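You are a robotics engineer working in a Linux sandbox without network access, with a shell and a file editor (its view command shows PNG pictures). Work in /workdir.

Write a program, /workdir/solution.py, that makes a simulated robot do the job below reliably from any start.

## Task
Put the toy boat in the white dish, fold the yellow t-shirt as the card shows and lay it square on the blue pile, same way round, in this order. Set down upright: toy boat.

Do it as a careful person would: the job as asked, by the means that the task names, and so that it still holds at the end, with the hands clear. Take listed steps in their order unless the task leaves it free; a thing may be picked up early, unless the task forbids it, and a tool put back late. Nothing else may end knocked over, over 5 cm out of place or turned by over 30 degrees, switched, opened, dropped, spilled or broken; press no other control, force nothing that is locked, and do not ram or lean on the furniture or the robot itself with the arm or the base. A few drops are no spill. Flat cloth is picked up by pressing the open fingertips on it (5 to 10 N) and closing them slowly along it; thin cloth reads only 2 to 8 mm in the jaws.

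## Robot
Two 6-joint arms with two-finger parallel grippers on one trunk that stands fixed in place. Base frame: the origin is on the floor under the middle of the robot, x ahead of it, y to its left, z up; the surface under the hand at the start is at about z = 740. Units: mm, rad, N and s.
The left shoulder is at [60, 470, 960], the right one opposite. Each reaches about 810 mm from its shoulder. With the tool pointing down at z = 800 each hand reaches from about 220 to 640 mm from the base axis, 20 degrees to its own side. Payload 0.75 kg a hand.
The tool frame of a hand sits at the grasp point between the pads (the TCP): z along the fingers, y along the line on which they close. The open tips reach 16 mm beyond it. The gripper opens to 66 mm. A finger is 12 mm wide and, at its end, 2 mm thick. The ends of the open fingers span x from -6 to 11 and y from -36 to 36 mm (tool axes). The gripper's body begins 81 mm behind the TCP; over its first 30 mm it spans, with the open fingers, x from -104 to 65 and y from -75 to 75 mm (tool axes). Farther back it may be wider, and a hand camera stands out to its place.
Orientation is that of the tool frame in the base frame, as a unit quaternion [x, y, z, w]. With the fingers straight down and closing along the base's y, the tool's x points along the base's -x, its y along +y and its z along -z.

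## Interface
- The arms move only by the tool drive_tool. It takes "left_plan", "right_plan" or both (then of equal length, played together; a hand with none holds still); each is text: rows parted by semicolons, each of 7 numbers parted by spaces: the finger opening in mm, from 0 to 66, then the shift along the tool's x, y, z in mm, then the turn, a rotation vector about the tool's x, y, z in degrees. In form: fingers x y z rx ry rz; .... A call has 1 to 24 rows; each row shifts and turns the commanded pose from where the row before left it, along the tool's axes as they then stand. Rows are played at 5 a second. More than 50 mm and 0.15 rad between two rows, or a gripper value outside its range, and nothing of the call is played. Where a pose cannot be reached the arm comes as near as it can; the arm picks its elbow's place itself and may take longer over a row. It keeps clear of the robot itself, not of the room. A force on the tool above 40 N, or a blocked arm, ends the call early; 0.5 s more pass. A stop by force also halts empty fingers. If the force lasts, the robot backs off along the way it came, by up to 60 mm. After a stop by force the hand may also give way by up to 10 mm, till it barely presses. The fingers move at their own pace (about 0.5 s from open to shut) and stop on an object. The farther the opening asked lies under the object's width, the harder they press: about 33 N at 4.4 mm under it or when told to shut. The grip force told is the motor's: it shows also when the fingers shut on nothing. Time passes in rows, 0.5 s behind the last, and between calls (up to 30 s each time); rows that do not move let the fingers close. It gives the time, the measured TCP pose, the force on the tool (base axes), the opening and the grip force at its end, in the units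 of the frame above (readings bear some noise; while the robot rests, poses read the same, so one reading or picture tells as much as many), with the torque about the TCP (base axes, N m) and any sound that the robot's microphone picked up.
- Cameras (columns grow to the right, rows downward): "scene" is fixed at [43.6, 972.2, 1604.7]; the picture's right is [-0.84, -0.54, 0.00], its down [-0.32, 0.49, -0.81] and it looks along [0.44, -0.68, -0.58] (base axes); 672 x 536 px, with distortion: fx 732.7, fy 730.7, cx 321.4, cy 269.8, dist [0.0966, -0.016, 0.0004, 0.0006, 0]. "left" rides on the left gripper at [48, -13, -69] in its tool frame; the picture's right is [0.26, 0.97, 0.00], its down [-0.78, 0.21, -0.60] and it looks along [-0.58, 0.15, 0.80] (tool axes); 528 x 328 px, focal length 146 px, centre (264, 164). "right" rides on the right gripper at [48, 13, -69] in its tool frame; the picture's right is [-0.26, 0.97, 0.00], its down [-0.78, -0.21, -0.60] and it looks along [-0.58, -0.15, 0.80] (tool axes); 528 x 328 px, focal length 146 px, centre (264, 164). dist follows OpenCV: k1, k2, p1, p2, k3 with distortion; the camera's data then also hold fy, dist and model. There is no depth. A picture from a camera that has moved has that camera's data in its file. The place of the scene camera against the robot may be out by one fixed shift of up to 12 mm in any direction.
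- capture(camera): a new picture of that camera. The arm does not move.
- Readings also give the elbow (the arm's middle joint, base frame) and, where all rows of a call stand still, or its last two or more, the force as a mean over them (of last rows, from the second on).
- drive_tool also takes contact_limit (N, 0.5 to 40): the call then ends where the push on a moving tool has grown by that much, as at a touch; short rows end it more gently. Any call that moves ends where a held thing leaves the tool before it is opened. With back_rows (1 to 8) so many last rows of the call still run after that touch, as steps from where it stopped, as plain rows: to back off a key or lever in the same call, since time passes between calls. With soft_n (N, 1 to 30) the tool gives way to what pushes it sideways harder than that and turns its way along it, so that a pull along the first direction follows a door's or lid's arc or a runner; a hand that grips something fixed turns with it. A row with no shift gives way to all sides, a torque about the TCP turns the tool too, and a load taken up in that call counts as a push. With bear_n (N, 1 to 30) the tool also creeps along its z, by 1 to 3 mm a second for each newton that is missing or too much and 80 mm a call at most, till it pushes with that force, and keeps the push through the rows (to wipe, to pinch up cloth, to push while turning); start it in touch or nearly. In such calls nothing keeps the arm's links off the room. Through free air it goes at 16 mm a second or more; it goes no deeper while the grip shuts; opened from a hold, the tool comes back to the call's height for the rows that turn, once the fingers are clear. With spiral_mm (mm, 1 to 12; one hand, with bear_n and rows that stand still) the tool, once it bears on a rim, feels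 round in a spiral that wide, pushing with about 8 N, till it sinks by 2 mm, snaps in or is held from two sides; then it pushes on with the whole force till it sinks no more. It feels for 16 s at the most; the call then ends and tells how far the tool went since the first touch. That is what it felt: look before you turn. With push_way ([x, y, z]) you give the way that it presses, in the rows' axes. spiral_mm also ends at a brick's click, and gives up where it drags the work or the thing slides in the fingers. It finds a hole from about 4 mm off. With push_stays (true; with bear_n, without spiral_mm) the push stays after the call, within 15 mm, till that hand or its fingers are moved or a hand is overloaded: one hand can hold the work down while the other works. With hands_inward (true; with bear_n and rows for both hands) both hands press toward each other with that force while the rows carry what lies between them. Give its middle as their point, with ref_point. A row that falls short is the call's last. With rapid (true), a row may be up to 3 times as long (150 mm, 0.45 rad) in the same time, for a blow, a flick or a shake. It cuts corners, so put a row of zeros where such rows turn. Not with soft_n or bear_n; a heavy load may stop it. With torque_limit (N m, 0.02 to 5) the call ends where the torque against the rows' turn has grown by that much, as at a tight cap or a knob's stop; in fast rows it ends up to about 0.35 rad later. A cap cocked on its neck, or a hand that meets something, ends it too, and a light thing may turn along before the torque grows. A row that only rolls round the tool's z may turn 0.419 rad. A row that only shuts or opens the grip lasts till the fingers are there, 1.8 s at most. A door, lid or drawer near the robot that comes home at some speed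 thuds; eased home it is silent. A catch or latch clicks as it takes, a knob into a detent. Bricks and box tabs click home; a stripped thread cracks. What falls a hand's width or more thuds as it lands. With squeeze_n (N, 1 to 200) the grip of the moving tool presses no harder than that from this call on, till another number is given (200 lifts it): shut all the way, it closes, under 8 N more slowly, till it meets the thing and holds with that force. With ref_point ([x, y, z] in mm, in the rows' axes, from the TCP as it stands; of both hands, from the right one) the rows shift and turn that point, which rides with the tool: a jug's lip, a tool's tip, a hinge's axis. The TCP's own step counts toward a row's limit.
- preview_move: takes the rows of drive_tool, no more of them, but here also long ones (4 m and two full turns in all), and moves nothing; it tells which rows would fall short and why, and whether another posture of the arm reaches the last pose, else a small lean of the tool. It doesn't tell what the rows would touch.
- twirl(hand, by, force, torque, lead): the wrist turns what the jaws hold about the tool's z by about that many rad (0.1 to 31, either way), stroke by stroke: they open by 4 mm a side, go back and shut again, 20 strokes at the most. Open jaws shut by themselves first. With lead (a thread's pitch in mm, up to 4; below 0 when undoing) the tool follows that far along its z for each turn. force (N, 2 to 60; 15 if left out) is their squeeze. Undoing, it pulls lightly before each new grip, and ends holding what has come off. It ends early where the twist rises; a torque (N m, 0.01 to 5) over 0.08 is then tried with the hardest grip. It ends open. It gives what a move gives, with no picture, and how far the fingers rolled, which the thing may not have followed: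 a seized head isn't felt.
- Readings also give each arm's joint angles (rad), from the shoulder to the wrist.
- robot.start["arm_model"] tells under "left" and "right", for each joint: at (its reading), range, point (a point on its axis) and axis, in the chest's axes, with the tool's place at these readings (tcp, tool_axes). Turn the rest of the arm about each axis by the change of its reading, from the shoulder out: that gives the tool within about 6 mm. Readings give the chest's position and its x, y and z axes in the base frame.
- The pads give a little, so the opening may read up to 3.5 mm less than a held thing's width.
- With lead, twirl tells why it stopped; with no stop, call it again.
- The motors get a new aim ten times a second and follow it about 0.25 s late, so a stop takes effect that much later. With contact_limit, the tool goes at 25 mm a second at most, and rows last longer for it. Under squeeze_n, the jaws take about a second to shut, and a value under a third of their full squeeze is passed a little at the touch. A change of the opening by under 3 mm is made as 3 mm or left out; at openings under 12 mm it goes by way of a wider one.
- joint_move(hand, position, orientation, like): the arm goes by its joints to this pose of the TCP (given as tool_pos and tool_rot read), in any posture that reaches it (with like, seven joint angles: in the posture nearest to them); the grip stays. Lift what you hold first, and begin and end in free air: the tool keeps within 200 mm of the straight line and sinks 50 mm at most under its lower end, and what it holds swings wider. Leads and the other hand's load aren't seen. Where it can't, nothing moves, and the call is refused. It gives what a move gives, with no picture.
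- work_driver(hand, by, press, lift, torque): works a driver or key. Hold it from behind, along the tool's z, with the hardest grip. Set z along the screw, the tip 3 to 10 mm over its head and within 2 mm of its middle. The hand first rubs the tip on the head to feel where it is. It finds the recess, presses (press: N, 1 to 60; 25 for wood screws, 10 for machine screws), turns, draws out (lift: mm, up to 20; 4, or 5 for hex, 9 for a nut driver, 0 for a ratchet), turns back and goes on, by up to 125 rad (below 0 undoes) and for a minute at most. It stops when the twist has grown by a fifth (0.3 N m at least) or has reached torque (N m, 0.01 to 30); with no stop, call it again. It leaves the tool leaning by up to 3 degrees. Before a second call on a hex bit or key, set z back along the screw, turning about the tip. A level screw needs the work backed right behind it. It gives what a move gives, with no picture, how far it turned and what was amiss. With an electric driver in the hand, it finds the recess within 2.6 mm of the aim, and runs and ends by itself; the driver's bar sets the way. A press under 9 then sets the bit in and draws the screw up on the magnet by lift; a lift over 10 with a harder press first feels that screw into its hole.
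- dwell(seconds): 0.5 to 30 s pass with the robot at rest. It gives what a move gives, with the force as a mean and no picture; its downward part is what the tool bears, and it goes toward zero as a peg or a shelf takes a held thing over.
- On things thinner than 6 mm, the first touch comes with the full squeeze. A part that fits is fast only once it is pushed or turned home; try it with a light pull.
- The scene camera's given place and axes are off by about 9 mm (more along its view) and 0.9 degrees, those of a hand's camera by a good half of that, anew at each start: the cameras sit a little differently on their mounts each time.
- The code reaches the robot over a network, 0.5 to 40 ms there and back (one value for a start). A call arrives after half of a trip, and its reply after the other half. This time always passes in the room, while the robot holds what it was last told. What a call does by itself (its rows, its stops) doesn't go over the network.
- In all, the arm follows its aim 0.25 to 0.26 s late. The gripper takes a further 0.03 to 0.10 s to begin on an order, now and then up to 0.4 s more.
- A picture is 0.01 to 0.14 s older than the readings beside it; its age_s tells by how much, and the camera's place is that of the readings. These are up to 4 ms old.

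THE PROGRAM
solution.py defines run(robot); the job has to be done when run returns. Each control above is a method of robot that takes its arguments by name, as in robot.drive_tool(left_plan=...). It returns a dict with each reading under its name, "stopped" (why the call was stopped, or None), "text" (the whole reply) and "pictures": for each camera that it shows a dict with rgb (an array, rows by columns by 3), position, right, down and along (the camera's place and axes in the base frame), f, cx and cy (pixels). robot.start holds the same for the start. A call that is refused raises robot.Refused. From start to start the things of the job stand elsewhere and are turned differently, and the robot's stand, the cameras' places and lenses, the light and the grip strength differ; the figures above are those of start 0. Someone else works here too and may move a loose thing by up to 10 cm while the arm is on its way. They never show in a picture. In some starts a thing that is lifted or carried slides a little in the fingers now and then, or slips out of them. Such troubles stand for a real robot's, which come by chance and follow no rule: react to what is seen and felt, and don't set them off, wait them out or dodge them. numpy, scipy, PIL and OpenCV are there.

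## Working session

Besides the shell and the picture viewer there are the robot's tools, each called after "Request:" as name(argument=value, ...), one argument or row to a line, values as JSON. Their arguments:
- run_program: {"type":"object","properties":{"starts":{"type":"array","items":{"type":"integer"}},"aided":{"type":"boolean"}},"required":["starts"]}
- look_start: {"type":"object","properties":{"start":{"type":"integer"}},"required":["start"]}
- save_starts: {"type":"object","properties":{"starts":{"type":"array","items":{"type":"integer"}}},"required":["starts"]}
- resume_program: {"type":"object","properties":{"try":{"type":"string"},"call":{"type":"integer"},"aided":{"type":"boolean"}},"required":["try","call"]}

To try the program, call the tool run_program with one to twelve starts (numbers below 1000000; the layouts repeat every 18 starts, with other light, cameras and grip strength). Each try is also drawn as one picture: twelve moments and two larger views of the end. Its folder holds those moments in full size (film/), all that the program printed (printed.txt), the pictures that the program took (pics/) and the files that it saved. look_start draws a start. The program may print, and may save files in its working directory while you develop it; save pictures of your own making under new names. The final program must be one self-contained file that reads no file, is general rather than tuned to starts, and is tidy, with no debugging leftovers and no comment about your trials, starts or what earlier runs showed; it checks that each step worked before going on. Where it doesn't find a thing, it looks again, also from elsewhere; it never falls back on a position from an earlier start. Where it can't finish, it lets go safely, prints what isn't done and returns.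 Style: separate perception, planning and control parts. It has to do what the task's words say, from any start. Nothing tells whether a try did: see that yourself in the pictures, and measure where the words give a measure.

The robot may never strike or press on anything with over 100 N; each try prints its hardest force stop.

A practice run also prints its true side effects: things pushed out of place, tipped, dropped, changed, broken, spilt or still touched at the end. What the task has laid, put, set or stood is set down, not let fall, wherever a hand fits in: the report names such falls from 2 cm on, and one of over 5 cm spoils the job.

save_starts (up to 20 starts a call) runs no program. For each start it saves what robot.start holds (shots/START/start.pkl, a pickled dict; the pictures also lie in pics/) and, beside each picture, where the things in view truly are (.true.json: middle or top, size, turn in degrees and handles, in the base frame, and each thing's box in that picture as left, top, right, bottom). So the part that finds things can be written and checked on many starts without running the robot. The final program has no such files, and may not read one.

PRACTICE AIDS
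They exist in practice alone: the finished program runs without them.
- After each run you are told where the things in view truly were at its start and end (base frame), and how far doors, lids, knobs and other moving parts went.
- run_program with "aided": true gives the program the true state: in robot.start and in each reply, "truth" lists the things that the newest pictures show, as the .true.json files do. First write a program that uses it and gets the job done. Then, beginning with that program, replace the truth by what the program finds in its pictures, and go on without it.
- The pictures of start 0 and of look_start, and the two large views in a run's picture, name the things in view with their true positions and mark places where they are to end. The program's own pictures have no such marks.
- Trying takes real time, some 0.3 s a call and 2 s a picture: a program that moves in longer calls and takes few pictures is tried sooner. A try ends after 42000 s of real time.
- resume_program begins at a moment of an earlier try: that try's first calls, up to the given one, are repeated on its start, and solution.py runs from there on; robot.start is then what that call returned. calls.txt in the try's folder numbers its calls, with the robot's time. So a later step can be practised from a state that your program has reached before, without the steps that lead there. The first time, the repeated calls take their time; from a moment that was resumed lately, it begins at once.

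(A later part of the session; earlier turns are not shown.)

```bash
cd /workdir; cat dev/src/p00_head.py dev/src/p10_kin.py dev/src/p20_control.py
```

```text
"""Put the toy boat in the dish, then fold the yellow t-shirt and lay it on the blue pile.

Parts: geometry and kinematics, control, perception, planning, and the job's steps.
Lengths are in mm, angles in rad, positions in the robot's base frame.
"""
import itertools
from collections import namedtuple

import cv2
import numpy as np
from scipy import ndimage
from scipy.optimize import least_squares
from scipy.spatial import cKDTree
from scipy.spatial.transform import Rotation

HANDS = ("left", "right")
TABLE_Z = 740.0
UP = np.array([0.0, 0.0, 1.0])


class Trouble(Exception):
    """A step of the job could not be done."""


class OutOfReach(Trouble):
    """A planned move leads where an arm cannot go."""


# ======================================================================================
# Geometry and kinematics
# ======================================================================================

SHOULDER = {"left": np.array([60.0, 470.0, 960.0]), "right": np.array([60.0, -470.0, 960.0])}
MIRROR = {"left": -1.0, "right": 1.0}
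UPPER_ARM = np.array([60.0, 0.0, 300.0])
UPPER_ARM_LOWEST = 1.385
FOREARM = 300.0
WRIST_TO_TCP = 199.7
TCP_TO_TIP, TIP_TO_BODY = 16.0, 97.0
TRUNK_TOP = 865.0
JOINT_LOW = np.array([-3.05, -1.81, 0.2, -3.05, -1.83, -3.05])
JOINT_HIGH = np.array([3.05, 1.22, 3.10, 3.05, 2.19, 3.05])

Pose = namedtuple("Pose", "p R")


def other(hand):
    return "left" if hand == "right" else "right"


def norm(v):
    return np.linalg.norm(v, axis=-1)


def unit(v):
    v = np.asarray(v, float)
    return v / np.maximum(norm(v), 1e-9)[..., None]


def wrap(angle):
    return (angle + np.pi) % (2 * np.pi) - np.pi


def heading(v):
    return np.arctan2(v[1], v[0])


def direction(angle):
    return np.array([np.cos(angle), np.sin(angle)])


def left_of(v):
    return np.array([-v[1], v[0]])


def at_height(xy, z):
    xy = np.asarray(xy, float)[..., :2]
    return np.concatenate([xy, np.full(xy.shape[:-1] + (1,), z)], axis=-1)


def rot_y(angle):
    c, s = np.cos(angle), np.sin(angle)
    return np.array([[c, 0, s], [0, 1, 0], [-s, 0, c]])


def rot_z(angle):
    c, s = np.cos(angle), np.sin(angle)
    return np.array([[c, -s, 0], [s, c, 0], [0, 0, 1]])


def turned(points, angle):
    return np.asarray(points, float) @ rot_z(angle)[:2, :2].T


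def from_rotvec(vector):
    return Rotation.from_rotvec(vector).as_matrix()


def to_rotvec(matrix):
    return Rotation.from_matrix(matrix).as_rotvec()


def blend(a, b, t):
    return Pose(a.p + (b.p - a.p) * t, a.R @ from_rotvec(to_rotvec(a.R.T @ b.R) * t))


def tool_axes(yaw, lean=0.0, toward=None):
    """Fingers down and closing across `yaw`, then leaned to point toward an azimuth."""
    toward = yaw if toward is None else toward
    axis = np.array([np.sin(toward), -np.cos(toward), 0.0])
    return from_rotvec(axis * lean) @ rot_z(yaw) @ np.diag([-1.0, 1.0, -1.0])


def tip_pose(tip, axes):
    """The tool pose that has the middle between the fingertips at `tip`."""
    return Pose(np.asarray(tip, float) - axes[:, 2] * TCP_TO_TIP, axes)


def tip_of(pose):
    return pose.p + pose.R[:, 2] * TCP_TO_TIP


def forward(hand, q):
    sign = MIRROR[hand]
    upper = rot_z(sign * q[0]) @ rot_y(q[1])
    fore = upper @ rot_y(q[2])
    axes = fore @ rot_z(sign * q[3]) @ rot_y(q[4]) @ rot_z(sign * q[5])
    wrist = SHOULDER[hand] + upper @ UPPER_ARM + fore[:, 2] * FOREARM
    return Pose(wrist + axes[:, 2] * WRIST_TO_TCP, axes)


def inverse(hand, pose):
    """Joint angles with the elbow up and the wrist bent down; None when out of reach."""
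    sign, upper = MIRROR[hand], norm(UPPER_ARM)
    crank = np.arctan2(UPPER_ARM[0], UPPER_ARM[2])
    wrist = pose.p - pose.R[:, 2] * WRIST_TO_TCP - SHOULDER[hand]
    span = norm(wrist)
    if not 60 < span < upper + FOREARM:
        return None
    swing = heading(wrist)
    rise = np.arccos((upper ** 2 + span ** 2 - FOREARM ** 2) / (2 * upper * span))
    shoulder = np.arctan2(norm(wrist[:2]), wrist[2]) - rise - crank
    elbow = np.arccos((span ** 2 - upper ** 2 - FOREARM ** 2) / (2 * upper * FOREARM)) + crank
    rest = (rot_z(swing) @ rot_y(shoulder + elbow)).T @ pose.R
    return np.array([sign * swing, shoulder, elbow, sign * np.arctan2(rest[1, 2], rest[0, 2]),
                     np.arccos(np.clip(rest[2, 2], -1, 1)), sign * np.arctan2(rest[2, 1], -rest[2, 0])])


def within_span(hand, pose):
    """Whether shoulder and elbow bring the wrist to this pose with a margin."""
    wrist = pose.p - pose.R[:, 2] * WRIST_TO_TCP - SHOULDER[hand]
    lowest_elbow = np.array([np.sin(UPPER_ARM_LOWEST), np.cos(UPPER_ARM_LOWEST)]) * norm(UPPER_ARM)
    in_plane = np.array([norm(wrist[:2]), wrist[2]])
    return 60 < norm(wrist) < 572 and (in_plane[1] > lowest_elbow[1] or norm(in_plane - lowest_elbow) < FOREARM)


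def clear_of_trunk(pose):
    """Whether the gripper stays off the robot's trunk, a low slab behind the table's edge."""
    tip = tip_of(pose)
    body = tip - pose.R[:, 2] * TIP_TO_BODY
    return tip[2] > TRUNK_TOP or (tip[0] > 205 and body[0] > 268 - 0.3 * (tip[2] - TABLE_Z))


def reachable(hand, pose):
    """Whether the arm takes this pose inside its limits and away from singular postures."""
    if not (within_span(hand, pose) and clear_of_trunk(pose)):
        return False
    q = inverse(hand, pose)
    return bool(np.all(q > JOINT_LOW + 0.1) and np.all(q < JOINT_HIGH - 0.02)
                and 0.3 < q[4] < 2.07 and abs(q[3]) < 1.9 and abs(q[5]) < 2.9)


def azimuth(hand, point):
    return heading(np.asarray(point)[:2] - SHOULDER[hand][:2])


def leaned(pose, angle, toward):
    """The pose turned about its fingertips, so that it points more toward an azimuth."""
    return tip_pose(tip_of(pose), from_rotvec(np.array([np.sin(toward), -np.cos(toward), 0.0]) * angle) @ pose.R)


def made_reachable(hand, pose):
    """The pose with as little lean added or taken away as lets the arm reach it; None if none does."""
    if reachable(hand, pose):
        return pose
    out = azimuth(hand, tip_of(pose))
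    straight_wrist = within_span(hand, pose) and inverse(hand, pose)[4] < 1.2
    for sign in (-1, 1) if straight_wrist else (1, -1):
        for angle in np.arange(0.0, 1.7, 0.02):
            trial = leaned(pose, sign * angle, out)
            for _ in range(20):
                trial = trial if clear_of_trunk(trial) else leaned(trial, 0.04, np.pi)
            if reachable(hand, trial):
                return trial
    return None


# ======================================================================================
# Control
# ======================================================================================

OPEN, SHUT = 66.0, 0.0
ROWS_PER_CALL = 24
ROW_SHIFT, ROW_TURN = 46.0, 0.135

Leg = namedtuple("Leg", "poses grips step rows", defaults=({}, {}, 44.0, 1))


class Arms:
    """Moves both hands to true poses.

    The robot takes steps relative to its last command, so that command is tracked here.
    `offset` holds the calibrated errors of the joint readings, `push` what is added to
    the commanded joints to overcome their friction. After a stop a hand is `adrift`: its
    command is known only roughly until it is anchored again.
    """

    def __init__(self, robot):
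        self.robot = robot
        self.offset = {hand: np.zeros(6) for hand in HANDS}
        self.push = {hand: np.zeros(6) for hand in HANDS}
        self.grip = {hand: OPEN for hand in HANDS}
        self.read, self.opening, self.force = {}, {}, {}
        self.adrift = set(HANDS)
        self._note(robot.start)
        self.command = dict(self.read)
        self.goal = dict(self.read)

    def _note(self, reply):
        self.time = reply["time_s"]
        for hand in HANDS:
            axes = Rotation.from_quat(reply[hand + "_tool_rot"]).as_matrix()
            self.read[hand] = Pose(np.array(reply[hand + "_tool_pos"], float), axes)
            self.opening[hand] = reply[hand + "_opening"]
            self.force[hand] = np.array(reply[hand + "_wrist_force"], float)

    def _shifted(self, hand, pose, change):
        q = inverse(hand, pose)
        return pose if q is None else forward(hand, q + change)

    def pose(self, hand):
        """Where the tool truly is."""
        return self._shifted(hand, self.read[hand], self.offset[hand])

    def tip(self, hand):
        return tip_of(self.pose(hand))

    def set_offsets(self, offset):
        self.offset = offset
        self.goal = {hand: self._shifted(hand, self.command[hand], offset[hand] - self.push[hand])
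                     for hand in HANDS}

    def _row(self, hand, pose, grip):
        last = self.command[hand]
        aim = self._shifted(hand, pose, self.push[hand] - self.offset[hand])
        shift = np.round(last.R.T @ (aim.p - last.p), 2)
        turn = np.round(np.degrees(to_rotvec(last.R.T @ aim.R)), 3)
        self.command[hand] = Pose(last.p + last.R @ shift, last.R @ from_rotvec(np.radians(turn)))
        return "%.1f %.2f %.2f %.2f %.3f %.3f %.3f" % (grip, *shift, *turn)

    @staticmethod
    def _count_rows(starts, ends, step, turn):
        return int(np.ceil(max([max(norm(ends[h].p - starts[h].p) / step,
                                    norm(to_rotvec(starts[h].R.T @ ends[h].R)) / turn) for h in ends] + [1])))

    @staticmethod
    def _in_reach(poses):
        fixed = {hand: made_reachable(hand, pose) for hand, pose in poses.items()}
        if any(pose is None for pose in fixed.values()):
            print('UNREACHABLE', {h: (tip_of(p), p.R[:, 2]) for h, p in poses.items() if fixed[h] is None})  #DBG
            raise OutOfReach("a move would leave the arms' reach")
        return fixed

    def _interpolate(self, legs, rapid):
        """One (poses, grips) pair for each row; every pose is one that the arm can reach."""
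        rows, poses, grips = [], dict(self.goal), dict(self.grip)
        most_shift, most_turn = np.array([ROW_SHIFT, ROW_TURN]) * (3 if rapid else 1)
        for leg in legs:
            starts, ends, grips = dict(poses), self._in_reach(leg.poses), {**grips, **leg.grips}
            count = max(leg.rows, self._count_rows(starts, ends, leg.step, 0.9 * most_turn))
            for t in np.arange(1, count + 1) / count:
                stop = self._in_reach({hand: blend(starts[hand], ends[hand], t) for hand in ends})
                pieces = self._count_rows(poses, stop, most_shift, most_turn)
                rows += [({**poses, **{hand: blend(poses[hand], stop[hand], part) for hand in stop}}, grips)
                         for part in np.arange(1, pieces + 1) / pieces]
                poses = rows[-1][0]
        return rows

    def move(self, *legs, **options):
        """Plays the legs one after the other; False if the robot stopped or fell short on the way."""
        hands = [h for h in HANDS if any(h in leg.poses or h in leg.grips for leg in legs)]
        if any(leg.step > ROW_SHIFT for leg in legs):
            options["rapid"] = True
        rows = self._interpolate(legs, "rapid" in options)
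        for first in range(0, len(rows), ROWS_PER_CALL):
            part = rows[first:first + ROWS_PER_CALL]
            plans = {hand + "_plan": ";".join(self._row(hand, poses[hand], grips[hand]) for poses, grips in part)
                     for hand in hands}
            reply = self.robot.drive_tool(**plans, **options)
            self._note(reply)
            self.goal, self.grip = part[-1]
            if reply["stopped"] or "out of reach" in reply["text"]:
                print('TEXT', reply["text"][650:1100])  #DBG
                for hand in hands:
                    self._restart_from_reading(hand)
                return False
        return True

    def _restart_from_reading(self, hand):
        self.adrift.add(hand)
        self.command[hand] = self.read[hand]
        self.goal[hand] = self.pose(hand)
        self.push[hand] = np.zeros(6)

    def go(self, poses, step=44.0):
        """A straight move that ends at rest."""
        return self.move(Leg(poses, step=step), Leg())

    def anchor(self, hand, pose):
        """A move in free air to an absolute pose, which makes the tracked command exact."""
        aim = self._shifted(hand, pose, -self.offset[hand])
        self._note(self.robot.joint_move(hand=hand, position=aim.p.tolist(),
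                                         orientation=Rotation.from_matrix(aim.R).as_quat().tolist()))
        self.command[hand], self.goal[hand], self.push[hand] = aim, pose, np.zeros(6)
        self.adrift.discard(hand)

    def settle(self, hands, tolerance=2.0, tries=3):
        """Works off what friction leaves between the goal and the true fingertips."""
        for _ in range(tries):
            off = [h for h in hands if norm(self.tip(h) - tip_of(self.goal[h])) > tolerance]
            if not off:
                return
            for hand in off:
                error = inverse(hand, self.goal[hand]) - inverse(hand, self.pose(hand))
                self.push[hand] = np.clip(self.push[hand] + error, -0.035, 0.035)
            self.move(Leg({hand: self.goal[hand] for hand in off}))

    def capture(self, hand):
        return Shot(hand, self.robot.capture(camera=hand)["pictures"][hand], self.read[hand], self.opening[hand])
```

```bash
cd /workdir; cat dev/src/p30_calib.py dev/src/p40_see.py dev/src/p45_find.py dev/src/p47_shirt.py
```

```text
# ======================================================================================
# Perception: cameras and their calibration
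# ======================================================================================

class Shot:
    """A picture of a hand's camera, with the readings at which it was taken."""

    def __init__(self, hand, picture, tool, opening):
        self.hand, self.opening = hand, opening
        self.rgb = np.asarray(picture["rgb"])
        self.focal = picture["f"]
        self.centre = np.array([picture["cx"], picture["cy"]]) - 0.5
        self.joints = inverse(hand, tool)
        axes = Rotation.from_matrix(np.array([picture[k] for k in ("right", "down", "along")]).T).as_matrix()
        self.mount = Pose(tool.R.T @ (picture["position"] - tool.p), tool.R.T @ axes)
        self.place(np.zeros(12))

    def place(self, errors):
        """Sets the camera's pose from six joint offsets and the mount's shift and turn."""
        tool = forward(self.hand, self.joints + errors[:6])
        self.position = tool.p + tool.R @ (self.mount.p + errors[6:9])
        self.axes = tool.R @ from_rotvec(errors[9:]) @ self.mount.R
        return self

    def local_rays(self, pixels):
        return unit(at_height((np.asarray(pixels, float) - self.centre) / self.focal, 1.0))

    def rays(self, pixels):
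        return self.local_rays(pixels) @ self.axes.T

    def on_plane(self, pixels, z):
        rays = self.rays(pixels)
        return self.position + rays * ((z - self.position[2]) / np.minimum(rays[..., 2:], -1e-3))

    def project(self, points):
        local = (points - self.position) @ self.axes
        depth = local[..., 2:]
        return np.where(depth > 5, local[..., :2] / np.maximum(depth, 5) * self.focal + self.centre, -1e4)


def features(shot):
    """SIFT points of the room, as pixels and descriptors; the black robot is left out."""
    top = shot.rgb.max(axis=2).astype(int)
    black = ((top < 45) & (top - shot.rgb.min(axis=2) < 10)).astype(np.uint8)
    free = 1 - cv2.dilate(cv2.morphologyEx(black, cv2.MORPH_OPEN, np.ones((7, 7))), np.ones((11, 11)))
    grey = cv2.resize(cv2.cvtColor(shot.rgb, cv2.COLOR_RGB2GRAY), None, fx=1.5, fy=1.5,
                      interpolation=cv2.INTER_CUBIC)
    sift = cv2.SIFT_create(1200, contrastThreshold=0.02, enable_precise_upscale=True)
    points, words = sift.detectAndCompute(grey, cv2.resize(free, grey.shape[::-1]))
    if len(points) < 2:
        return np.zeros((0, 2)), np.zeros((0, 128), np.float32)
    pixels = (np.array([point.pt for point in points]) + 0.5) / 1.5 - 0.5
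    return pixels, np.sqrt(words / np.maximum(words.sum(axis=1, keepdims=True), 1))


class Matches:
    """Points of the room that were recognised in two pictures each."""

    def __init__(self, shots):
        self.shots = shots
        found = [features(shot) for shot in shots]
        index, rays = [], []
        for a, b in itertools.combinations(range(len(shots)), 2):
            (pixels_a, words_a), (pixels_b, words_b) = found[a], found[b]
            if min(len(words_a), len(words_b)) < 2 or norm(shots[a].position - shots[b].position) < 30:
                continue
            gap = 2 - 2 * words_a @ words_b.T
            best, least = gap.argmin(axis=1), np.partition(gap, 1, axis=1)
            keep = (least[:, 0] < 0.6 * least[:, 1]) & (gap.argmin(axis=0)[best] == np.arange(len(best)))
            index.append(np.tile([a, b], (keep.sum(), 1)))
            rays.append(np.stack([shots[a].local_rays(pixels_a[keep]),
                                  shots[b].local_rays(pixels_b[best[keep]])], axis=1))
        self.index, self.local = np.concatenate(index), np.concatenate(rays)

    def _lines(self):
        positions = np.array([shot.position for shot in self.shots])[self.index]
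        axes = np.array([shot.axes for shot in self.shots])[self.index]
        return positions, np.einsum("nkij,nkj->nki", axes, self.local)

    def misses(self):
        """The angle by which the two rays of each match pass each other."""
        positions, rays = self._lines()
        normals = np.cross(unit(positions[:, 1] - positions[:, 0])[:, None], rays)
        return (normals[:, 0] * rays[:, 1]).sum(axis=1) / np.sqrt((normals ** 2).sum(axis=(1, 2)) + 1e-4)

    def points(self):
        """Where the rays of the good, well separated matches cross."""
        positions, rays = self._lines()
        normal = np.cross(rays[:, 0], rays[:, 1])
        across = np.cross(positions[:, 1] - positions[:, 0], rays[:, 1])
        along = (across * normal).sum(axis=1) / np.maximum(norm(normal) ** 2, 1e-9)
        keep = (np.abs(self.misses()) < 0.003) & (norm(normal) > 0.15) & (along > 50)
        return (positions[:, 0] + rays[:, 0] * along[:, None])[keep]


ERROR_SPREAD = np.array([0.017, 0.006, 0.006, 0.05, 0.035, 0.025, 4.5, 4.5, 4.5, 0.008, 0.008, 0.008])


def calibrate(matches):
    """Each arm's joint offsets and camera mount, such that the matched rays meet."""
    def errors_of(x):
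        return dict(zip(HANDS, x.reshape(2, -1) * ERROR_SPREAD))

    def misses(x):
        errors = errors_of(x)
        for shot in matches.shots:
            shot.place(errors[shot.hand])
        return matches.misses()

    x = np.zeros(2 * len(ERROR_SPREAD))
    for scale in np.geomspace(0.05, 0.0015, 16).tolist() + [0.0015] * 4:
        miss = misses(x)
        slope = np.array([(misses(x + step) - miss) / 1e-3 for step in np.eye(len(x)) * 1e-3]).T
        weight = 0.15 / scale ** 2 / (1 + (miss / scale) ** 2) ** 2
        x -= np.linalg.solve((slope.T * weight) @ slope + np.eye(len(x)), slope.T @ (weight * miss) + x)
    return errors_of(x), int(np.sum(np.abs(misses(x)) < 0.003))


# ======================================================================================
# Perception: views from above
# ======================================================================================

def clear_of_fingers(shots):
    """The part of a hand camera's picture that its open fingers leave free."""
    stack = np.array([cv2.blur(shot.rgb, (3, 3)) for shot in shots]).astype(int)
    level = stack.max(axis=3)
    black = (level < 90) & (level - stack.min(axis=3) < 12 + level // 8)
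    fingers = (black.mean(axis=0) > 0.7).astype(np.uint8)
    fingers[:70] = 0
    fingers = cv2.dilate(cv2.morphologyEx(fingers, cv2.MORPH_OPEN, np.ones((3, 3))), np.ones((11, 11)))
    return np.cumsum(fingers, axis=0) == 0


class Grid:
    """Square cells over a part of the table; rows run along x, columns along y."""

    def __init__(self, low, high, cell):
        self.low, self.cell = np.array(low, float), cell
        self.shape = tuple(np.ceil((np.array(high) - self.low) / cell).astype(int) + 1)
        self.xy = self.low + np.moveaxis(np.indices(self.shape), 0, -1) * cell

    @classmethod
    def around(cls, centre, radius, cell):
        return cls(np.asarray(centre)[:2] - radius, np.asarray(centre)[:2] + radius, cell)

    def sample(self, values, points, outside=0.0):
        index = (np.asarray(points, float)[..., :2] - self.low) / self.cell
        flat = ndimage.map_coordinates(np.asarray(values, np.float32), index.reshape(-1, 2).T, order=1, cval=outside)
        return flat.reshape(index.shape[:-1])

    def fill(self, polygon):
        mask = np.zeros(self.shape, np.uint8)
        corners = np.round((np.asarray(polygon)[:, 1::-1] - self.low[::-1]) / self.cell * 16).astype(np.int32)
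        return cv2.fillPoly(mask, [corners], 1, shift=4) > 0

    def depth(self, mask):
        """Distance to the mask's outline: positive inside it, negative outside."""
        inner, outer = (cv2.distanceTransform(m.astype(np.uint8), cv2.DIST_L2, 0) for m in (mask, ~mask))
        return np.clip((inner - outer + np.where(mask, -0.5, 0.5)) * self.cell, -2000, 2000)

    def disc(self, radius):
        size = 2 * int(round(radius / self.cell)) + 1
        return cv2.getStructuringElement(cv2.MORPH_ELLIPSE, (size, size))

    def opened(self, mask, radius):
        return cv2.morphologyEx(mask.astype(np.uint8), cv2.MORPH_OPEN, self.disc(radius)) > 0

    def closed(self, mask, radius):
        return cv2.morphologyEx(mask.astype(np.uint8), cv2.MORPH_CLOSE, self.disc(radius)) > 0

    def area(self, mask):
        return mask.sum() * self.cell ** 2


def largest(mask):
    labels, count = ndimage.label(mask)
    return labels == 1 + np.bincount(labels.ravel())[1:].argmax() if count else mask


def flatten(shot, grid, z):
    """A picture laid onto the level plane at z, and how well it shows each cell (0: not at all)."""
    points = at_height(grid.xy, z)
    pixels = shot.project(points).astype(np.float32)
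    picture = cv2.remap(shot.colour, pixels, None, cv2.INTER_CUBIC)
    seen = cv2.remap(shot.free, pixels, None, cv2.INTER_LINEAR)
    sight = shot.position - points
    steepness = np.maximum(sight[..., 2], 0) / norm(sight)
    return picture, (seen * steepness ** 4 * (300 / norm(sight)) ** 2).astype(np.float32)


def mosaic(shots, grid, z, sharpness=4):
    """The pictures merged on a level plane, each cell mostly from the one that shows it best."""
    total, weights = np.zeros(grid.shape + (3,)), np.zeros(grid.shape)
    for shot in shots:
        picture, quality = flatten(shot, grid, z)
        weight = quality.astype(float) ** sharpness
        total += picture * weight[..., None]
        weights += weight
    return (total / np.maximum(weights, 1e-300)[..., None]).astype(np.float32), weights ** (1 / sharpness)


def table_colour(rgb, free):
    """The commonest bright and nearly neutral colour in a picture."""
    pixels = rgb[free].astype(float)[::7] + 1
    top = pixels.max(axis=1)
    pale = pixels[(top > 60) & (top - pixels.min(axis=1) < 0.3 * top)]
    return np.median(pale, axis=0) if len(pale) > 300 else None


class Eyes:
    """Takes calibrated pictures whose colours are scaled so that the table is near (1, 1, 1)."""

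    def __init__(self, arms, shots, errors):
        self.arms, self.errors = arms, errors
        self.free, self.tint = {}, {}
        for hand in HANDS:
            own = [shot for shot in shots if shot.hand == hand]
            clear = clear_of_fingers(own)
            inside = cv2.distanceTransform(np.pad(clear, 1).astype(np.uint8), cv2.DIST_L2, 3)[1:-1, 1:-1]
            self.free[hand] = np.clip((inside - 2) / 14, 0, 1)
            colours = [table_colour(shot.rgb, clear) for shot in own]
            self.tint[hand] = np.median([c for c in colours if c is not None], axis=0)
        for shot in shots:
            self.develop(shot)

    def develop(self, shot):
        shot.colour = (shot.rgb / self.tint[shot.hand]).astype(np.float32)
        level = shot.colour.max(axis=2)
        black = (level < 0.42) & (level - shot.colour.min(axis=2) < 0.06 + 0.15 * level)
        black = cv2.dilate(cv2.morphologyEx(black.astype(np.uint8), cv2.MORPH_OPEN, np.ones((5, 5))), np.ones((5, 5)))
        shot.free = self.free[shot.hand] * np.where(black, 0.05, 1).astype(np.float32)
        return shot.place(self.errors[shot.hand])

    def shoot(self, hand):
        return self.develop(self.arms.capture(hand))


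# ======================================================================================
# Perception: the things on the table
# ======================================================================================

class Placed:
    """Converts between the table's axes and those of a thing with a `centre` and a `yaw`."""

    def local(self, points):
        return turned(np.asarray(points)[..., :2] - self.centre, -self.yaw)

    def world(self, points):
        return self.centre + turned(points, self.yaw)


class Frame(Placed, namedtuple("Frame", "centre yaw")):
    """Level axes."""


class Box(Placed, namedtuple("Box", "centre yaw size")):
    """A level rectangle; its first side runs along `yaw`."""

    @classmethod
    def around(cls, points):
        centre, size, angle = cv2.minAreaRect(np.asarray(points, np.float32))
        box = cls(np.array(centre), np.radians(angle), np.array(size))
        return box if size[0] >= size[1] else cls(box.centre, box.yaw + np.pi / 2, box.size[::-1])

    def reversed(self):
        return self._replace(yaw=wrap(self.yaw + np.pi))

    def corners(self, margin=0.0):
        return self.world(np.array([[1, 1], [1, -1], [-1, -1], [-1, 1]]) * (self.size / 2 + margin))

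    def distance(self, points):
        """Distance to the rectangle's outline, negative inside it."""
        beyond = np.abs(self.local(points)) - self.size / 2
        return norm(np.maximum(beyond, 0)) + np.minimum(beyond.max(axis=-1), 0)


def excess(picture, channel, over):
    """By which share of it one colour channel exceeds another."""
    return (picture[..., channel] - picture[..., over]) / (np.maximum(picture[..., channel], 0) + 0.05)


def is_red(picture):
    return excess(picture, 0, 1) > 0.45


def is_blue(picture):
    return excess(picture, 2, 0) > 0.3


def is_yellow(picture):
    return (excess(picture, 1, 2) > 0.37) & ~is_red(picture)


def blobs(mask):
    labels, count = ndimage.label(mask)
    return [labels == label for label in range(1, count + 1)]


def hull(grid, mask):
    return cv2.convexHull(grid.xy[mask].astype(np.float32))[:, 0].astype(float)


ROOM = Grid((40, -860), (960, 700), 4.0)
BENCH = Grid((120, -620), (840, 580), 2.5)


def find_table(shots):
    """The outline of the table top."""
    picture, _ = mosaic(shots, ROOM, TABLE_Z)
    level = picture.max(axis=2)
    pale = (level > 0.55) & (level - picture.min(axis=2) < 0.16 * level)
    top = largest(ROOM.opened(pale | is_blue(picture) | is_yellow(picture), 24))
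    return hull(ROOM, top) if top.any() else None


def find_card(points):
    """The ground that the leaning card stands on, from points on its printed face."""
    points = points[(points[:, 2] > TABLE_Z + 40) & (points[:, 2] < TABLE_Z + 280) & (norm(points[:, :2]) < 1200)]
    if len(points) < 60:
        return None
    trios = points[np.random.default_rng(0).integers(len(points), size=(300, 3))]
    normals = np.cross(trios[:, 1] - trios[:, 0], trios[:, 2] - trios[:, 0])
    near = np.abs(((points[:, None] - trios[:, 0]) * unit(normals)).sum(axis=2)) < 8
    face = points[near[:, np.argmax(near.sum(axis=0) * (norm(normals) > 1))]]
    middle = face.mean(axis=0)
    normal = np.linalg.svd(face - middle, full_matrices=False)[2][2]
    normal *= np.sign(-normal[:2] @ middle[:2])
    back = -unit(normal[:2])
    foot = middle[:2] - back * (middle[2] - TABLE_Z) * normal[2] / norm(normal[:2])
    low, high = np.percentile((face[:, :2] - foot) @ left_of(back), [1, 99])
    return Box(foot + back * 85 + left_of(back) * (low + high) / 2, heading(back), np.array([170, high - low + 90]))


def find_pile(shots, z):
    """The top shirt of the blue pile; the box's yaw points to its collar."""
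    rough = largest(ROOM.opened(is_blue(mosaic(shots, ROOM, z)[0]), 32))
    if ROOM.area(rough) < 15000:
        return None
    grid = Grid.around(ROOM.xy[rough].mean(axis=0), 210, 1.5)
    picture, _ = mosaic(shots, grid, z)
    blue = largest(grid.opened(is_blue(picture), 4))
    lit = picture[..., 2] > 0.55 * np.median(picture[blue, 2])
    top = ndimage.binary_fill_holes(largest(grid.opened(blue & lit, 4)))
    pile = Box.around(grid.xy[top])
    along, across = np.moveaxis(pile.local(grid.xy), -1, 0)
    neckline = grid.fill(hull(grid, top)) & ~top & (np.abs(across) < pile.size[1] / 4)
    return pile if np.sign(along[neckline]).sum() > 0 else pile.reversed()


def find_dish(shots, grid, keep_out):
    """The rim of the dish: the bright, rounded rectangle that best stands out from the table."""
    picture, quality = mosaic(shots, grid, TABLE_Z + 18)
    white = cv2.GaussianBlur(picture.min(axis=2), None, 0.7)
    best, best_contrast = None, 1.08
    for level in np.arange(0.85, 1.7, 0.05):
        bright = grid.opened(ndimage.binary_fill_holes((white > level) & (quality > 0)), 12)
        for blob in blobs(bright):
            if not 5000 < grid.area(blob) < 25000:
                continue
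            box = Box.around(grid.xy[blob])
            if (grid.area(blob) < 0.85 * box.size.prod() or box.size[0] > 1.7 * box.size[1]
                    or any(thing.distance(box.centre) < 30 for thing in keep_out)):
                continue
            inner, outer = (grid.sample(white, np.linspace(c, np.roll(c, 1, axis=0), 14)[2:-2]).mean(axis=0)
                            for c in (box.corners(-2), box.corners(5)))
            contrast = np.sort(inner / np.maximum(outer, 0.1))[:2].mean()
            if contrast > best_contrast:
                best, best_contrast = box, contrast
    return best


def find_boat(shots, grid, deck_z):
    """The boat's hull: a red blob of its size that isn't a print on the shirt. Yaw points to the bow."""
    picture, _ = mosaic(shots, grid, deck_z)
    red, yellow = is_red(picture), is_yellow(picture)
    hulls = []
    for blob in blobs(grid.closed(red, 10)):
        if grid.area(blob) > 200:
            box = Box.around(grid.xy[blob])
            around = np.abs(box.distance(grid.xy) - 12) < 8
            if 25 < box.size[0] < 100 and 14 < box.size[1] < 60 and yellow[around].mean() < 0.5:
                hulls.append(blob)
    if not hulls:
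        return None
    points = grid.xy[grid.fill(hull(grid, max(hulls, key=np.sum)))]
    yaw = heading(np.linalg.eigh(np.cov(points.T))[1][:, 1])
    low, high = (f(turned(points, -yaw), axis=0) for f in (np.min, np.max))
    boat = Box(turned((low + high) / 2, yaw), yaw, high - low)
    return boat if boat.local(points)[:, 0].mean() < 0 else boat.reversed()


def find_yellow(shots, room, z):
    """Where the yellow shirt lies, as a mask on the ROOM grid."""
    yellow = is_yellow(mosaic(shots, ROOM, z)[0]) & (room.card.distance(ROOM.xy) > 0)
    yellow &= ROOM.depth(ROOM.fill(room.table)) > -40
    return ndimage.binary_fill_holes(largest(ROOM.closed(ROOM.opened(yellow, 8), 8)))


Room = namedtuple("Room", "table card pile pile_z dish")


# ======================================================================================
# Perception: the yellow shirt
# ======================================================================================
# The shirt's frame has its origin between the collar's tips; u runs to the hem, v to the left.

LENGTH, HALF_WIDTH, ARMPIT = 432.0, 158.0, 185.0
CLOTH = Grid((60, -620), (780, 520), 2.0)


def traced(corners, spacing=10.0):
    """Evenly spaced points along a polyline."""
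    corners = np.asarray(corners, float)
    way = np.concatenate([[0], np.cumsum(norm(np.diff(corners, axis=0)))])
    at = np.linspace(0, way[-1], int(way[-1] / spacing) + 2)
    return np.column_stack([np.interp(at, way, corners[:, k]) for k in (0, 1)])


def mirrored(points):
    return np.asarray(points, float) * [1, -1]


HALF_COLLAR = traced([(13, 0), (10, 25), (1, 49), (15, 65)], 5)
COLLAR = np.vstack([HALF_COLLAR, mirrored(HALF_COLLAR)])
SHOULDER_SEAM = traced([(20, 75), (30, 100), (42, 130)])
SIDE_SEAM = traced([(ARMPIT + 20, HALF_WIDTH), (LENGTH - 30, HALF_WIDTH)])
HEM = traced([(LENGTH, -130), (LENGTH, 130)])
FLAT_OUTLINE = np.vstack([COLLAR, SHOULDER_SEAM, mirrored(SHOULDER_SEAM), SIDE_SEAM, mirrored(SIDE_SEAM), HEM])


class Cloth:
    """The yellow shirt as seen from above."""

    def __init__(self, shots, room, z):
        self.picture, quality = mosaic(shots, CLOTH, z)
        self.seen = quality > 0
        self.yellow = is_yellow(self.picture) & self.seen & (room.card.distance(CLOTH.xy) > 0)
        yellow = CLOTH.opened(self.yellow, 2)
        printed = (is_red(self.picture) | is_blue(self.picture)) & CLOTH.closed(yellow, 30)
        printed &= (room.pile.distance(CLOTH.xy) > 10) & (room.dish.distance(CLOTH.xy) > 0)
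        self.mask = ndimage.binary_fill_holes(largest(CLOTH.closed(yellow | printed, 4)))
        self.depth_map = CLOTH.depth(self.mask)
        self.points = CLOTH.xy[self.mask]

    def depth(self, points):
        return CLOTH.sample(self.depth_map, points, -500.0)

    def fit(self, outline, guess):
        """The frame near `guess` that lays the outline's points best onto the cloth's edge."""
        def misses(x):
            return self.depth(Frame(x[:2], x[2] / 200).world(outline))

        x = np.append(guess.centre, guess.yaw * 200)
        for scale in (25.0, 8.0, 3.0):
            x = least_squares(misses, x, loss="cauchy", f_scale=scale, diff_step=None,
                              jac=lambda x: np.array([misses(x + h) - misses(x - h) for h in np.eye(3)]).T / 2).x
        return Frame(x[:2], x[2] / 200)

    def farthest(self, way, among=None, band=18.0):
        """A point just inside the cloth where it reaches out farthest in a direction."""
        points = self.points if among is None else self.points[among]
        reach = points @ unit(way)
        tip = points[np.argmax(reach)]
        return points[(reach > reach.max() - band) & (norm(points - tip) < 2.5 * band)].mean(axis=0)
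```

```bash
cd /workdir; cat dev/src/p50_plan.py dev/src/p60_job.py dev/src/p70_cloth.py
```

```text
# ======================================================================================
# Planning: poses of the hands
# ======================================================================================

CAMERA_MOUNT = np.array([48.0, 0.0, -69.0])


def least_lean(hand, pose_at, most=1.65):
    """The first of the poses pose_at(lean) that the arm reaches, or None."""
    for lean in np.arange(0.0, most, 0.02):
        pose = pose_at(lean)
        if within_span(hand, pose):
            return pose if reachable(hand, pose) else None
    return None


def pinch_pose(hand, tip, closing):
    """Both fingertips level, closing as nearly along the wanted direction as the reach allows."""
    toward = azimuth(hand, tip)
    yaws, leans = np.meshgrid(toward + np.radians(np.arange(-110, 111, 5)), np.arange(-0.72, 0.9, 0.03))
    cost = 0.6 * wrap(2 * (yaws + np.pi / 2 - closing)) ** 2 / 4 + leans ** 2 + 0.01 * np.abs(yaws - toward)
    wrist = tip[:2] - SHOULDER[hand][:2] - np.moveaxis(direction(yaws) * np.sin(leans), 0, -1) * (WRIST_TO_TCP + TCP_TO_TIP)
    cost[norm(wrist) > 572] = np.inf
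    for index in np.argsort(cost, axis=None)[:np.isfinite(cost).sum()]:
        pose = tip_pose(tip, tool_axes(yaws.flat[index], leans.flat[index]))
        if reachable(hand, pose):
            return pose
    return None


def yaw_of(pose):
    """The tool's yaw, once its lean is taken out."""
    swing = np.cross(pose.R[:, 2], -UP)
    upright = from_rotvec(unit(swing) * np.arccos(np.clip(-pose.R[2, 2], -1, 1))) @ pose.R
    return heading(-upright[:, 0])


def view_pose(hand, target, distance, yaw=None):
    """Has the hand's camera look at a point, from as steeply above as it can."""
    toward = azimuth(hand, target)

    def pose_at(lean):
        axes = tool_axes(toward if yaw is None else yaw, lean, toward)
        sight = axes @ unit([-0.07, 0.0, 1.0])
        return Pose(np.asarray(target, float) - sight * distance - axes @ CAMERA_MOUNT, axes)

    return least_lean(hand, pose_at, 1.2)


def moved(pose, shift):
    return Pose(pose.p + shift, pose.R)


# ======================================================================================
# Planning: the boat
# ======================================================================================

DECK_Z = TABLE_Z + 15
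DISH_FLOOR, DISH_RIM, HEAP_HEIGHT = 5.0, 22.0, 85.0

Berth = namedtuple("Berth", "centre z yaw cost")
Carry = namedtuple("Carry", "hand take stand")


def boat_grip(hand, tip, yaw, pitch):
    """A pose that closes across a hull lying along `yaw`, rolled only as far as the reach demands."""
    side = yaw + np.copysign(np.pi / 2, wrap(azimuth(hand, tip) - yaw))
    roll_axis = np.array([np.sin(side), -np.cos(side), 0.0])
    return least_lean(hand, lambda roll: tip_pose(tip, from_rotvec(roll_axis * roll) @ tool_axes(yaw, pitch)), 0.6)


def plan_boat_carry(hand, boat, berths):
    """Poses to take the boat and to stand it in one of the berths, with the jaws as level as can be."""
    hold = np.array([-0.1 * boat.size[0], 0.0])
    best, best_cost = None, np.inf
    for flip, pitch in itertools.product((0, np.pi), np.arange(0.0, 0.8, 0.1)):
        take = boat_grip(hand, at_height(boat.world(hold), TABLE_Z + 5), boat.yaw + flip, pitch)
        if take is None or abs(wrap(boat.yaw + flip - azimuth(hand, boat.centre))) > 2.0:
            continue
        for berth, nod in itertools.product(berths, (0.0, -0.15, 0.15, -0.3, 0.3)):
            cost = take.R[2, 1] ** 2 + 0.1 * pitch ** 2 + nod ** 2 + berth.cost
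            if cost < best_cost:
                tip = at_height(berth.centre + turned(hold, berth.yaw - flip), berth.z + 5 + 20 * abs(nod))
                stand = boat_grip(hand, tip, berth.yaw, pitch + nod)
                if stand is not None and cost + stand.R[2, 1] ** 2 < best_cost:
                    best, best_cost = Carry(hand, take, stand), cost + stand.R[2, 1] ** 2
    return best


def plan_boat(room, shirt, boat):
    """Straight into the dish if one hand can do that well, else first to where the other takes over."""
    nearest = min(HANDS, key=lambda hand: norm(room.dish.centre - SHOULDER[hand][:2]))
    direct = plan_boat_carry(nearest, boat, dish_berths(nearest, room.dish))
    if direct is not None and abs(direct.take.R[2, 1]) < 0.33:
        return direct
    return plan_boat_carry(other(nearest), boat, handover_berths(other(nearest), room, shirt, boat)) or direct


def dish_berths(hand, dish):
    return [Berth(dish.centre, TABLE_Z + DISH_FLOOR, azimuth(hand, dish.centre) + off, 0.02 * abs(off))
            for off in (0, -0.3, 0.3, -0.6, 0.6)]


def handover_berths(hand, room, shirt, boat):
    """Free spots on the table where the other hand can take the boat over and go on to the dish."""
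    taker, spots = other(hand), ROOM.xy[::5, ::5].reshape(-1, 2)
    heap = ROOM.depth(shirt)
    free = np.minimum.reduce([room.dish.distance(spots), room.pile.distance(spots), -ROOM.sample(heap, spots),
                              room.card.distance(spots) - 40, ROOM.sample(ROOM.depth(ROOM.fill(room.table)), spots)])
    reach = np.maximum(*(norm(spots - SHOULDER[h][:2]) for h in HANDS))
    over_heap = (ROOM.sample(heap, np.linspace(spots, room.dish.centre, 8)) > 0).mean(axis=0)
    way = norm(spots - boat.centre) + norm(spots - room.dish.centre)
    cost = (np.maximum(reach - 600, 0) + 6 * np.maximum(45 - free, 0) + 0.5 * way + 400 * over_heap) / 1000
    berths = []
    for index in np.argsort(cost)[:12]:
        spot = spots[index]
        lean = max(norm(spot - SHOULDER[taker][:2]) - 560, 0) / 220
        for yaw in np.radians(np.arange(-45, 46, 15)):
            roll = lean * np.sin(yaw - azimuth(taker, spot))
            berths.append(Berth(spot, TABLE_Z, yaw, cost[index] + roll ** 2))
    return berths


def obstacle_heights(room, shirt):
    """How high a carried boat has to be over each cell of the ROOM grid."""
    heights = np.zeros(ROOM.shape)
    for near, height in ((room.dish.distance(ROOM.xy) < 55, DISH_RIM),
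                         (room.pile.distance(ROOM.xy) < 55, room.pile_z - TABLE_Z + 8),
                         (ROOM.depth(shirt) > -35, HEAP_HEIGHT)):
        heights[near] = np.maximum(heights[near], height)
    return heights


def low_route(start, end, heights):
    """Points from start to end, as (x, y, lift), that go round high things rather than over them."""
    best, best_cost = None, np.inf
    share = np.linspace(0, 1, int(norm(end - start) / 30) + 3)
    for bulge in np.arange(-120, 121, 15):
        points = start + np.outer(share, end - start) + np.outer(np.sin(np.pi * share), left_of(unit(end - start))) * bulge
        lift = ndimage.maximum_filter1d(ROOM.sample(heights, points), 3) + 16
        cost = lift.sum() + abs(bulge)
        if cost < best_cost:
            best, best_cost = np.column_stack([points, lift]), cost
    return best


# ======================================================================================
# The job: looking round
# ======================================================================================

# x, distance to the hand's own side, z, then yaw, lean and its azimuth in degrees inward
SURVEY_VIEWS = [(330, 170, 1090, 0, 8, 0), (400, 170, 1090, 10, 35, 10), (340, 160, 960, -30, 35, -5),
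                (460, 190, 970, 45, 25, 50), (400, 320, 1100, 55, 35, 60), (310, 290, 990, 85, 25, 40),
                (400, 350, 950, 15, 35, 45), (340, 410, 1110, 0, 15, 0), (450, 250, 1060, -25, 25, 10),
                (250, 170, 1070, 10, 0, 0)]


def survey_pose(hand, view):
    x, side, z, *angles = view
    yaw, lean, toward = np.radians(angles)
    return Pose(np.array([x, -MIRROR[hand] * side, z], float),
                tool_axes(MIRROR[hand] * yaw, lean, MIRROR[hand] * toward))


def parked(hand):
    return survey_pose(hand, (330, 370, 1000, 15, 0, 0))


class Bench:
    """The robot at its table: arms, cameras and what stands where."""

    def __init__(self, robot):
        self.arms = Arms(robot)
        self.eyes = self.room = None

    def survey(self):
        """Calibrates arms and cameras on a round of pictures, and finds the things in them."""
        arms, shots = self.arms, []
        for hand in HANDS:
            arms.anchor(hand, survey_pose(hand, SURVEY_VIEWS[0]))
        for view in SURVEY_VIEWS:
            arms.go({hand: survey_pose(hand, view) for hand in HANDS})
            shots += [arms.capture(hand) for hand in HANDS]
        matches = Matches(shots)
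        errors, agreeing = calibrate(matches)
        if agreeing < 200:
            raise Trouble("the pictures don't agree well enough to calibrate the arms")
        arms.set_offsets({hand: errors[hand][:6] for hand in HANDS})
        self.eyes = Eyes(arms, shots, errors)
        self.dump = (shots, errors, matches.points())  #DBG
        pile_z = TABLE_Z + 35
        table, card, pile = find_table(shots), find_card(matches.points()), find_pile(shots, pile_z)
        self.room = Room(table, card, pile, pile_z, find_dish(shots, BENCH, [card, pile]))
        return shots

    def travel(self, poses, grips={}):
        """Takes empty hands to new poses, high enough over the things; the other hand makes room."""
        arms, poses = self.arms, dict(poses)
        for hand in list(poses):
            if other(hand) not in poses and norm(arms.goal[other(hand)].p - poses[hand].p) < 420:
                poses[other(hand)] = parked(other(hand))
        for hand in arms.adrift & set(poses):
            arms.move(Leg({hand: moved(arms.goal[hand], UP * max(TABLE_Z + 150 - arms.goal[hand].p[2], 0))}))
            arms.anchor(hand, arms.goal[hand])
        legs = []
        for share in (0.15, 0.85):
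            via = {}
            for hand, pose in poses.items():
                between = blend(arms.goal[hand], pose, share)
                floor = TABLE_Z + min(125, 30 + 0.6 * norm((pose.p - arms.goal[hand].p)[:2]))
                via[hand] = moved(between, UP * max(floor - between.p[2], 0))
            legs.append(Leg(via, grips if share > 0.5 else {}, TRAVEL_STEP))
        arms.move(*legs, Leg(poses, step=40), Leg())

    def look(self, targets, distance, yaw=None):
        """One picture for each hand and its target."""
        self.travel({hand: view_pose(hand, target, distance, yaw) for hand, target in targets.items()},
                    {hand: OPEN for hand in targets})
        return [self.eyes.shoot(hand) for hand in targets]


TRAVEL_STEP = 75.0


def nearest_hand(point):
    return min(HANDS, key=lambda hand: norm(point[:2] - SHOULDER[hand][:2]))


# ======================================================================================
# The job: the boat
# ======================================================================================

class BoatJob:
    def __init__(self, bench, shots):
        self.bench, self.arms = bench, bench.arms
        self.shirt = find_yellow(shots, bench.room, TABLE_Z + 25)
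        self.boat = find_boat(shots, BENCH, DECK_Z)

    def look_at_boat(self, hand, near):
        shots = self.bench.look({hand: at_height(near, DECK_Z)}, 220)
        return find_boat(shots, Grid.around(near, 150, 1.25), DECK_Z)

    def carry(self, plan):
        hand, arms = plan.hand, self.arms
        rise = {name: UP * 20 * abs(pose.R[2, 1]) for name, pose in (("take", plan.take), ("stand", plan.stand))}
        take, stand = moved(plan.take, rise["take"]), moved(plan.stand, rise["stand"])
        self.bench.travel({hand: moved(take, UP * 40)}, {hand: 52.0})
        arms.move(Leg({hand: moved(take, UP * 6)}, step=20))
        arms.settle([hand])
        arms.move(Leg({hand: take}), Leg(grips={hand: SHUT}), squeeze_n=20)
        print('grip', arms.opening[hand], arms.tip(hand) - tip_of(take))  #DBG
        if arms.opening[hand] < 12:
            arms.move(Leg(grips={hand: OPEN}), Leg({hand: moved(take, UP * 80)}), squeeze_n=200)
            return False
        route = low_route(tip_of(take)[:2], tip_of(stand)[:2], obstacle_heights(self.bench.room, self.shirt))
        legs = []
        for share, (x, y, lift) in zip(np.linspace(0, 1, len(route)), route):
            legs.append(Leg({hand: tip_pose([x, y, TABLE_Z + 8 + lift], blend(take, stand, share).R)}, step=35))
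        held = arms.move(*legs, Leg({hand: moved(stand, UP * 12)}, step=20))
        if held:
            arms.settle([hand])
            arms.move(Leg({hand: moved(stand, -UP * 2)}, step=7), Leg())
            print('down', arms.opening[hand], arms.tip(hand) - tip_of(stand), arms.force[hand])  #DBG
        arms.move(Leg(grips={hand: 46.0}), Leg(), Leg({hand: moved(arms.goal[hand], UP * 70)}, step=25), squeeze_n=200)
        return held

    def run(self):
        near = self.boat.centre
        for _ in range(8):
            room = self.bench.room
            boat = self.look_at_boat(nearest_hand(near), near)
            print('boat', boat)  #DBG
            if room.dish.distance(boat.corners()).max() < -3:
                return
            plan = plan_boat(room, self.shirt, boat)
            self.carry(plan)
            near = self.arms.tip(plan.hand)[:2]
        raise Trouble("the boat is not in the dish")


# ======================================================================================
# The job: handling cloth
# ======================================================================================

class ClothHands:
    """Pinches, carries and lets go of cloth with one hand or both."""

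    def __init__(self, bench):
        self.bench, self.arms = bench, bench.arms
        self.yaw = {}

    def pinch(self, grasps, opening=30.0, z=TABLE_Z, hover=36.0, press=7.0):
        """Presses the open fingertips on {hand: (point, closing direction)} and shuts them."""
        arms = self.arms
        poses = {hand: g if isinstance(g, Pose) else pinch_pose(hand, at_height(g[0], z), g[1]) for hand, g in grasps.items()}
        self.bench.travel({h: moved(pose, UP * hover) for h, pose in poses.items()}, {h: opening for h in poses})
        arms.move(Leg({h: moved(pose, UP * 14) for h, pose in poses.items()}, step=14))
        arms.settle(list(poses), tries=1)
        print('  hover', arms.time, *[(h, arms.tip(h) - tip_of(poses[h]), arms.force[h]) for h in poses])  #DBG
        arms.move(Leg({h: moved(pose, -UP * 2) for h, pose in poses.items()}, step=9))
        arms.move(Leg(grips={h: opening for h in poses}, rows=4), bear_n=press)
        print('  pressed', arms.time, *[(h, arms.tip(h) - tip_of(poses[h]), arms.force[h]) for h in poses], '')  #DBG
        arms.move(Leg(grips={h: SHUT for h in poses}), squeeze_n=200)
        print('  shut', arms.time, *[(h, arms.opening[h], arms.tip(h) - tip_of(poses[h])) for h in poses])  #DBG
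        self.yaw.update({hand: yaw_of(pose) for hand, pose in poses.items()})
        arms.adrift.update(poses)
        return all(arms.opening[h] > 1.0 for h in poses)

    def tips(self):
        return {hand: tip_of(self.arms.goal[hand]) for hand in self.yaw}

    def leg(self, tips, step=30.0, yaws={}):
        """Takes the fingertips straight to {hand: point}."""
        self.yaw.update(yaws)
        return Leg({hand: tip_pose(tip, tool_axes(self.yaw[hand])) for hand, tip in tips.items()}, step=step)

    def release(self, hands=None, opening=30.0, away={}):
        arms, hands = self.arms, hands or list(self.yaw)
        arms.move(Leg(grips={h: opening for h in hands}), Leg(),
                  Leg({h: moved(arms.goal[h], away.get(h, 0) + UP * 6) for h in hands}, step=15),
                  Leg({h: moved(arms.goal[h], away.get(h, 0) + UP * 60) for h in hands}, step=27))
        for hand in hands:
            del self.yaw[hand]
```

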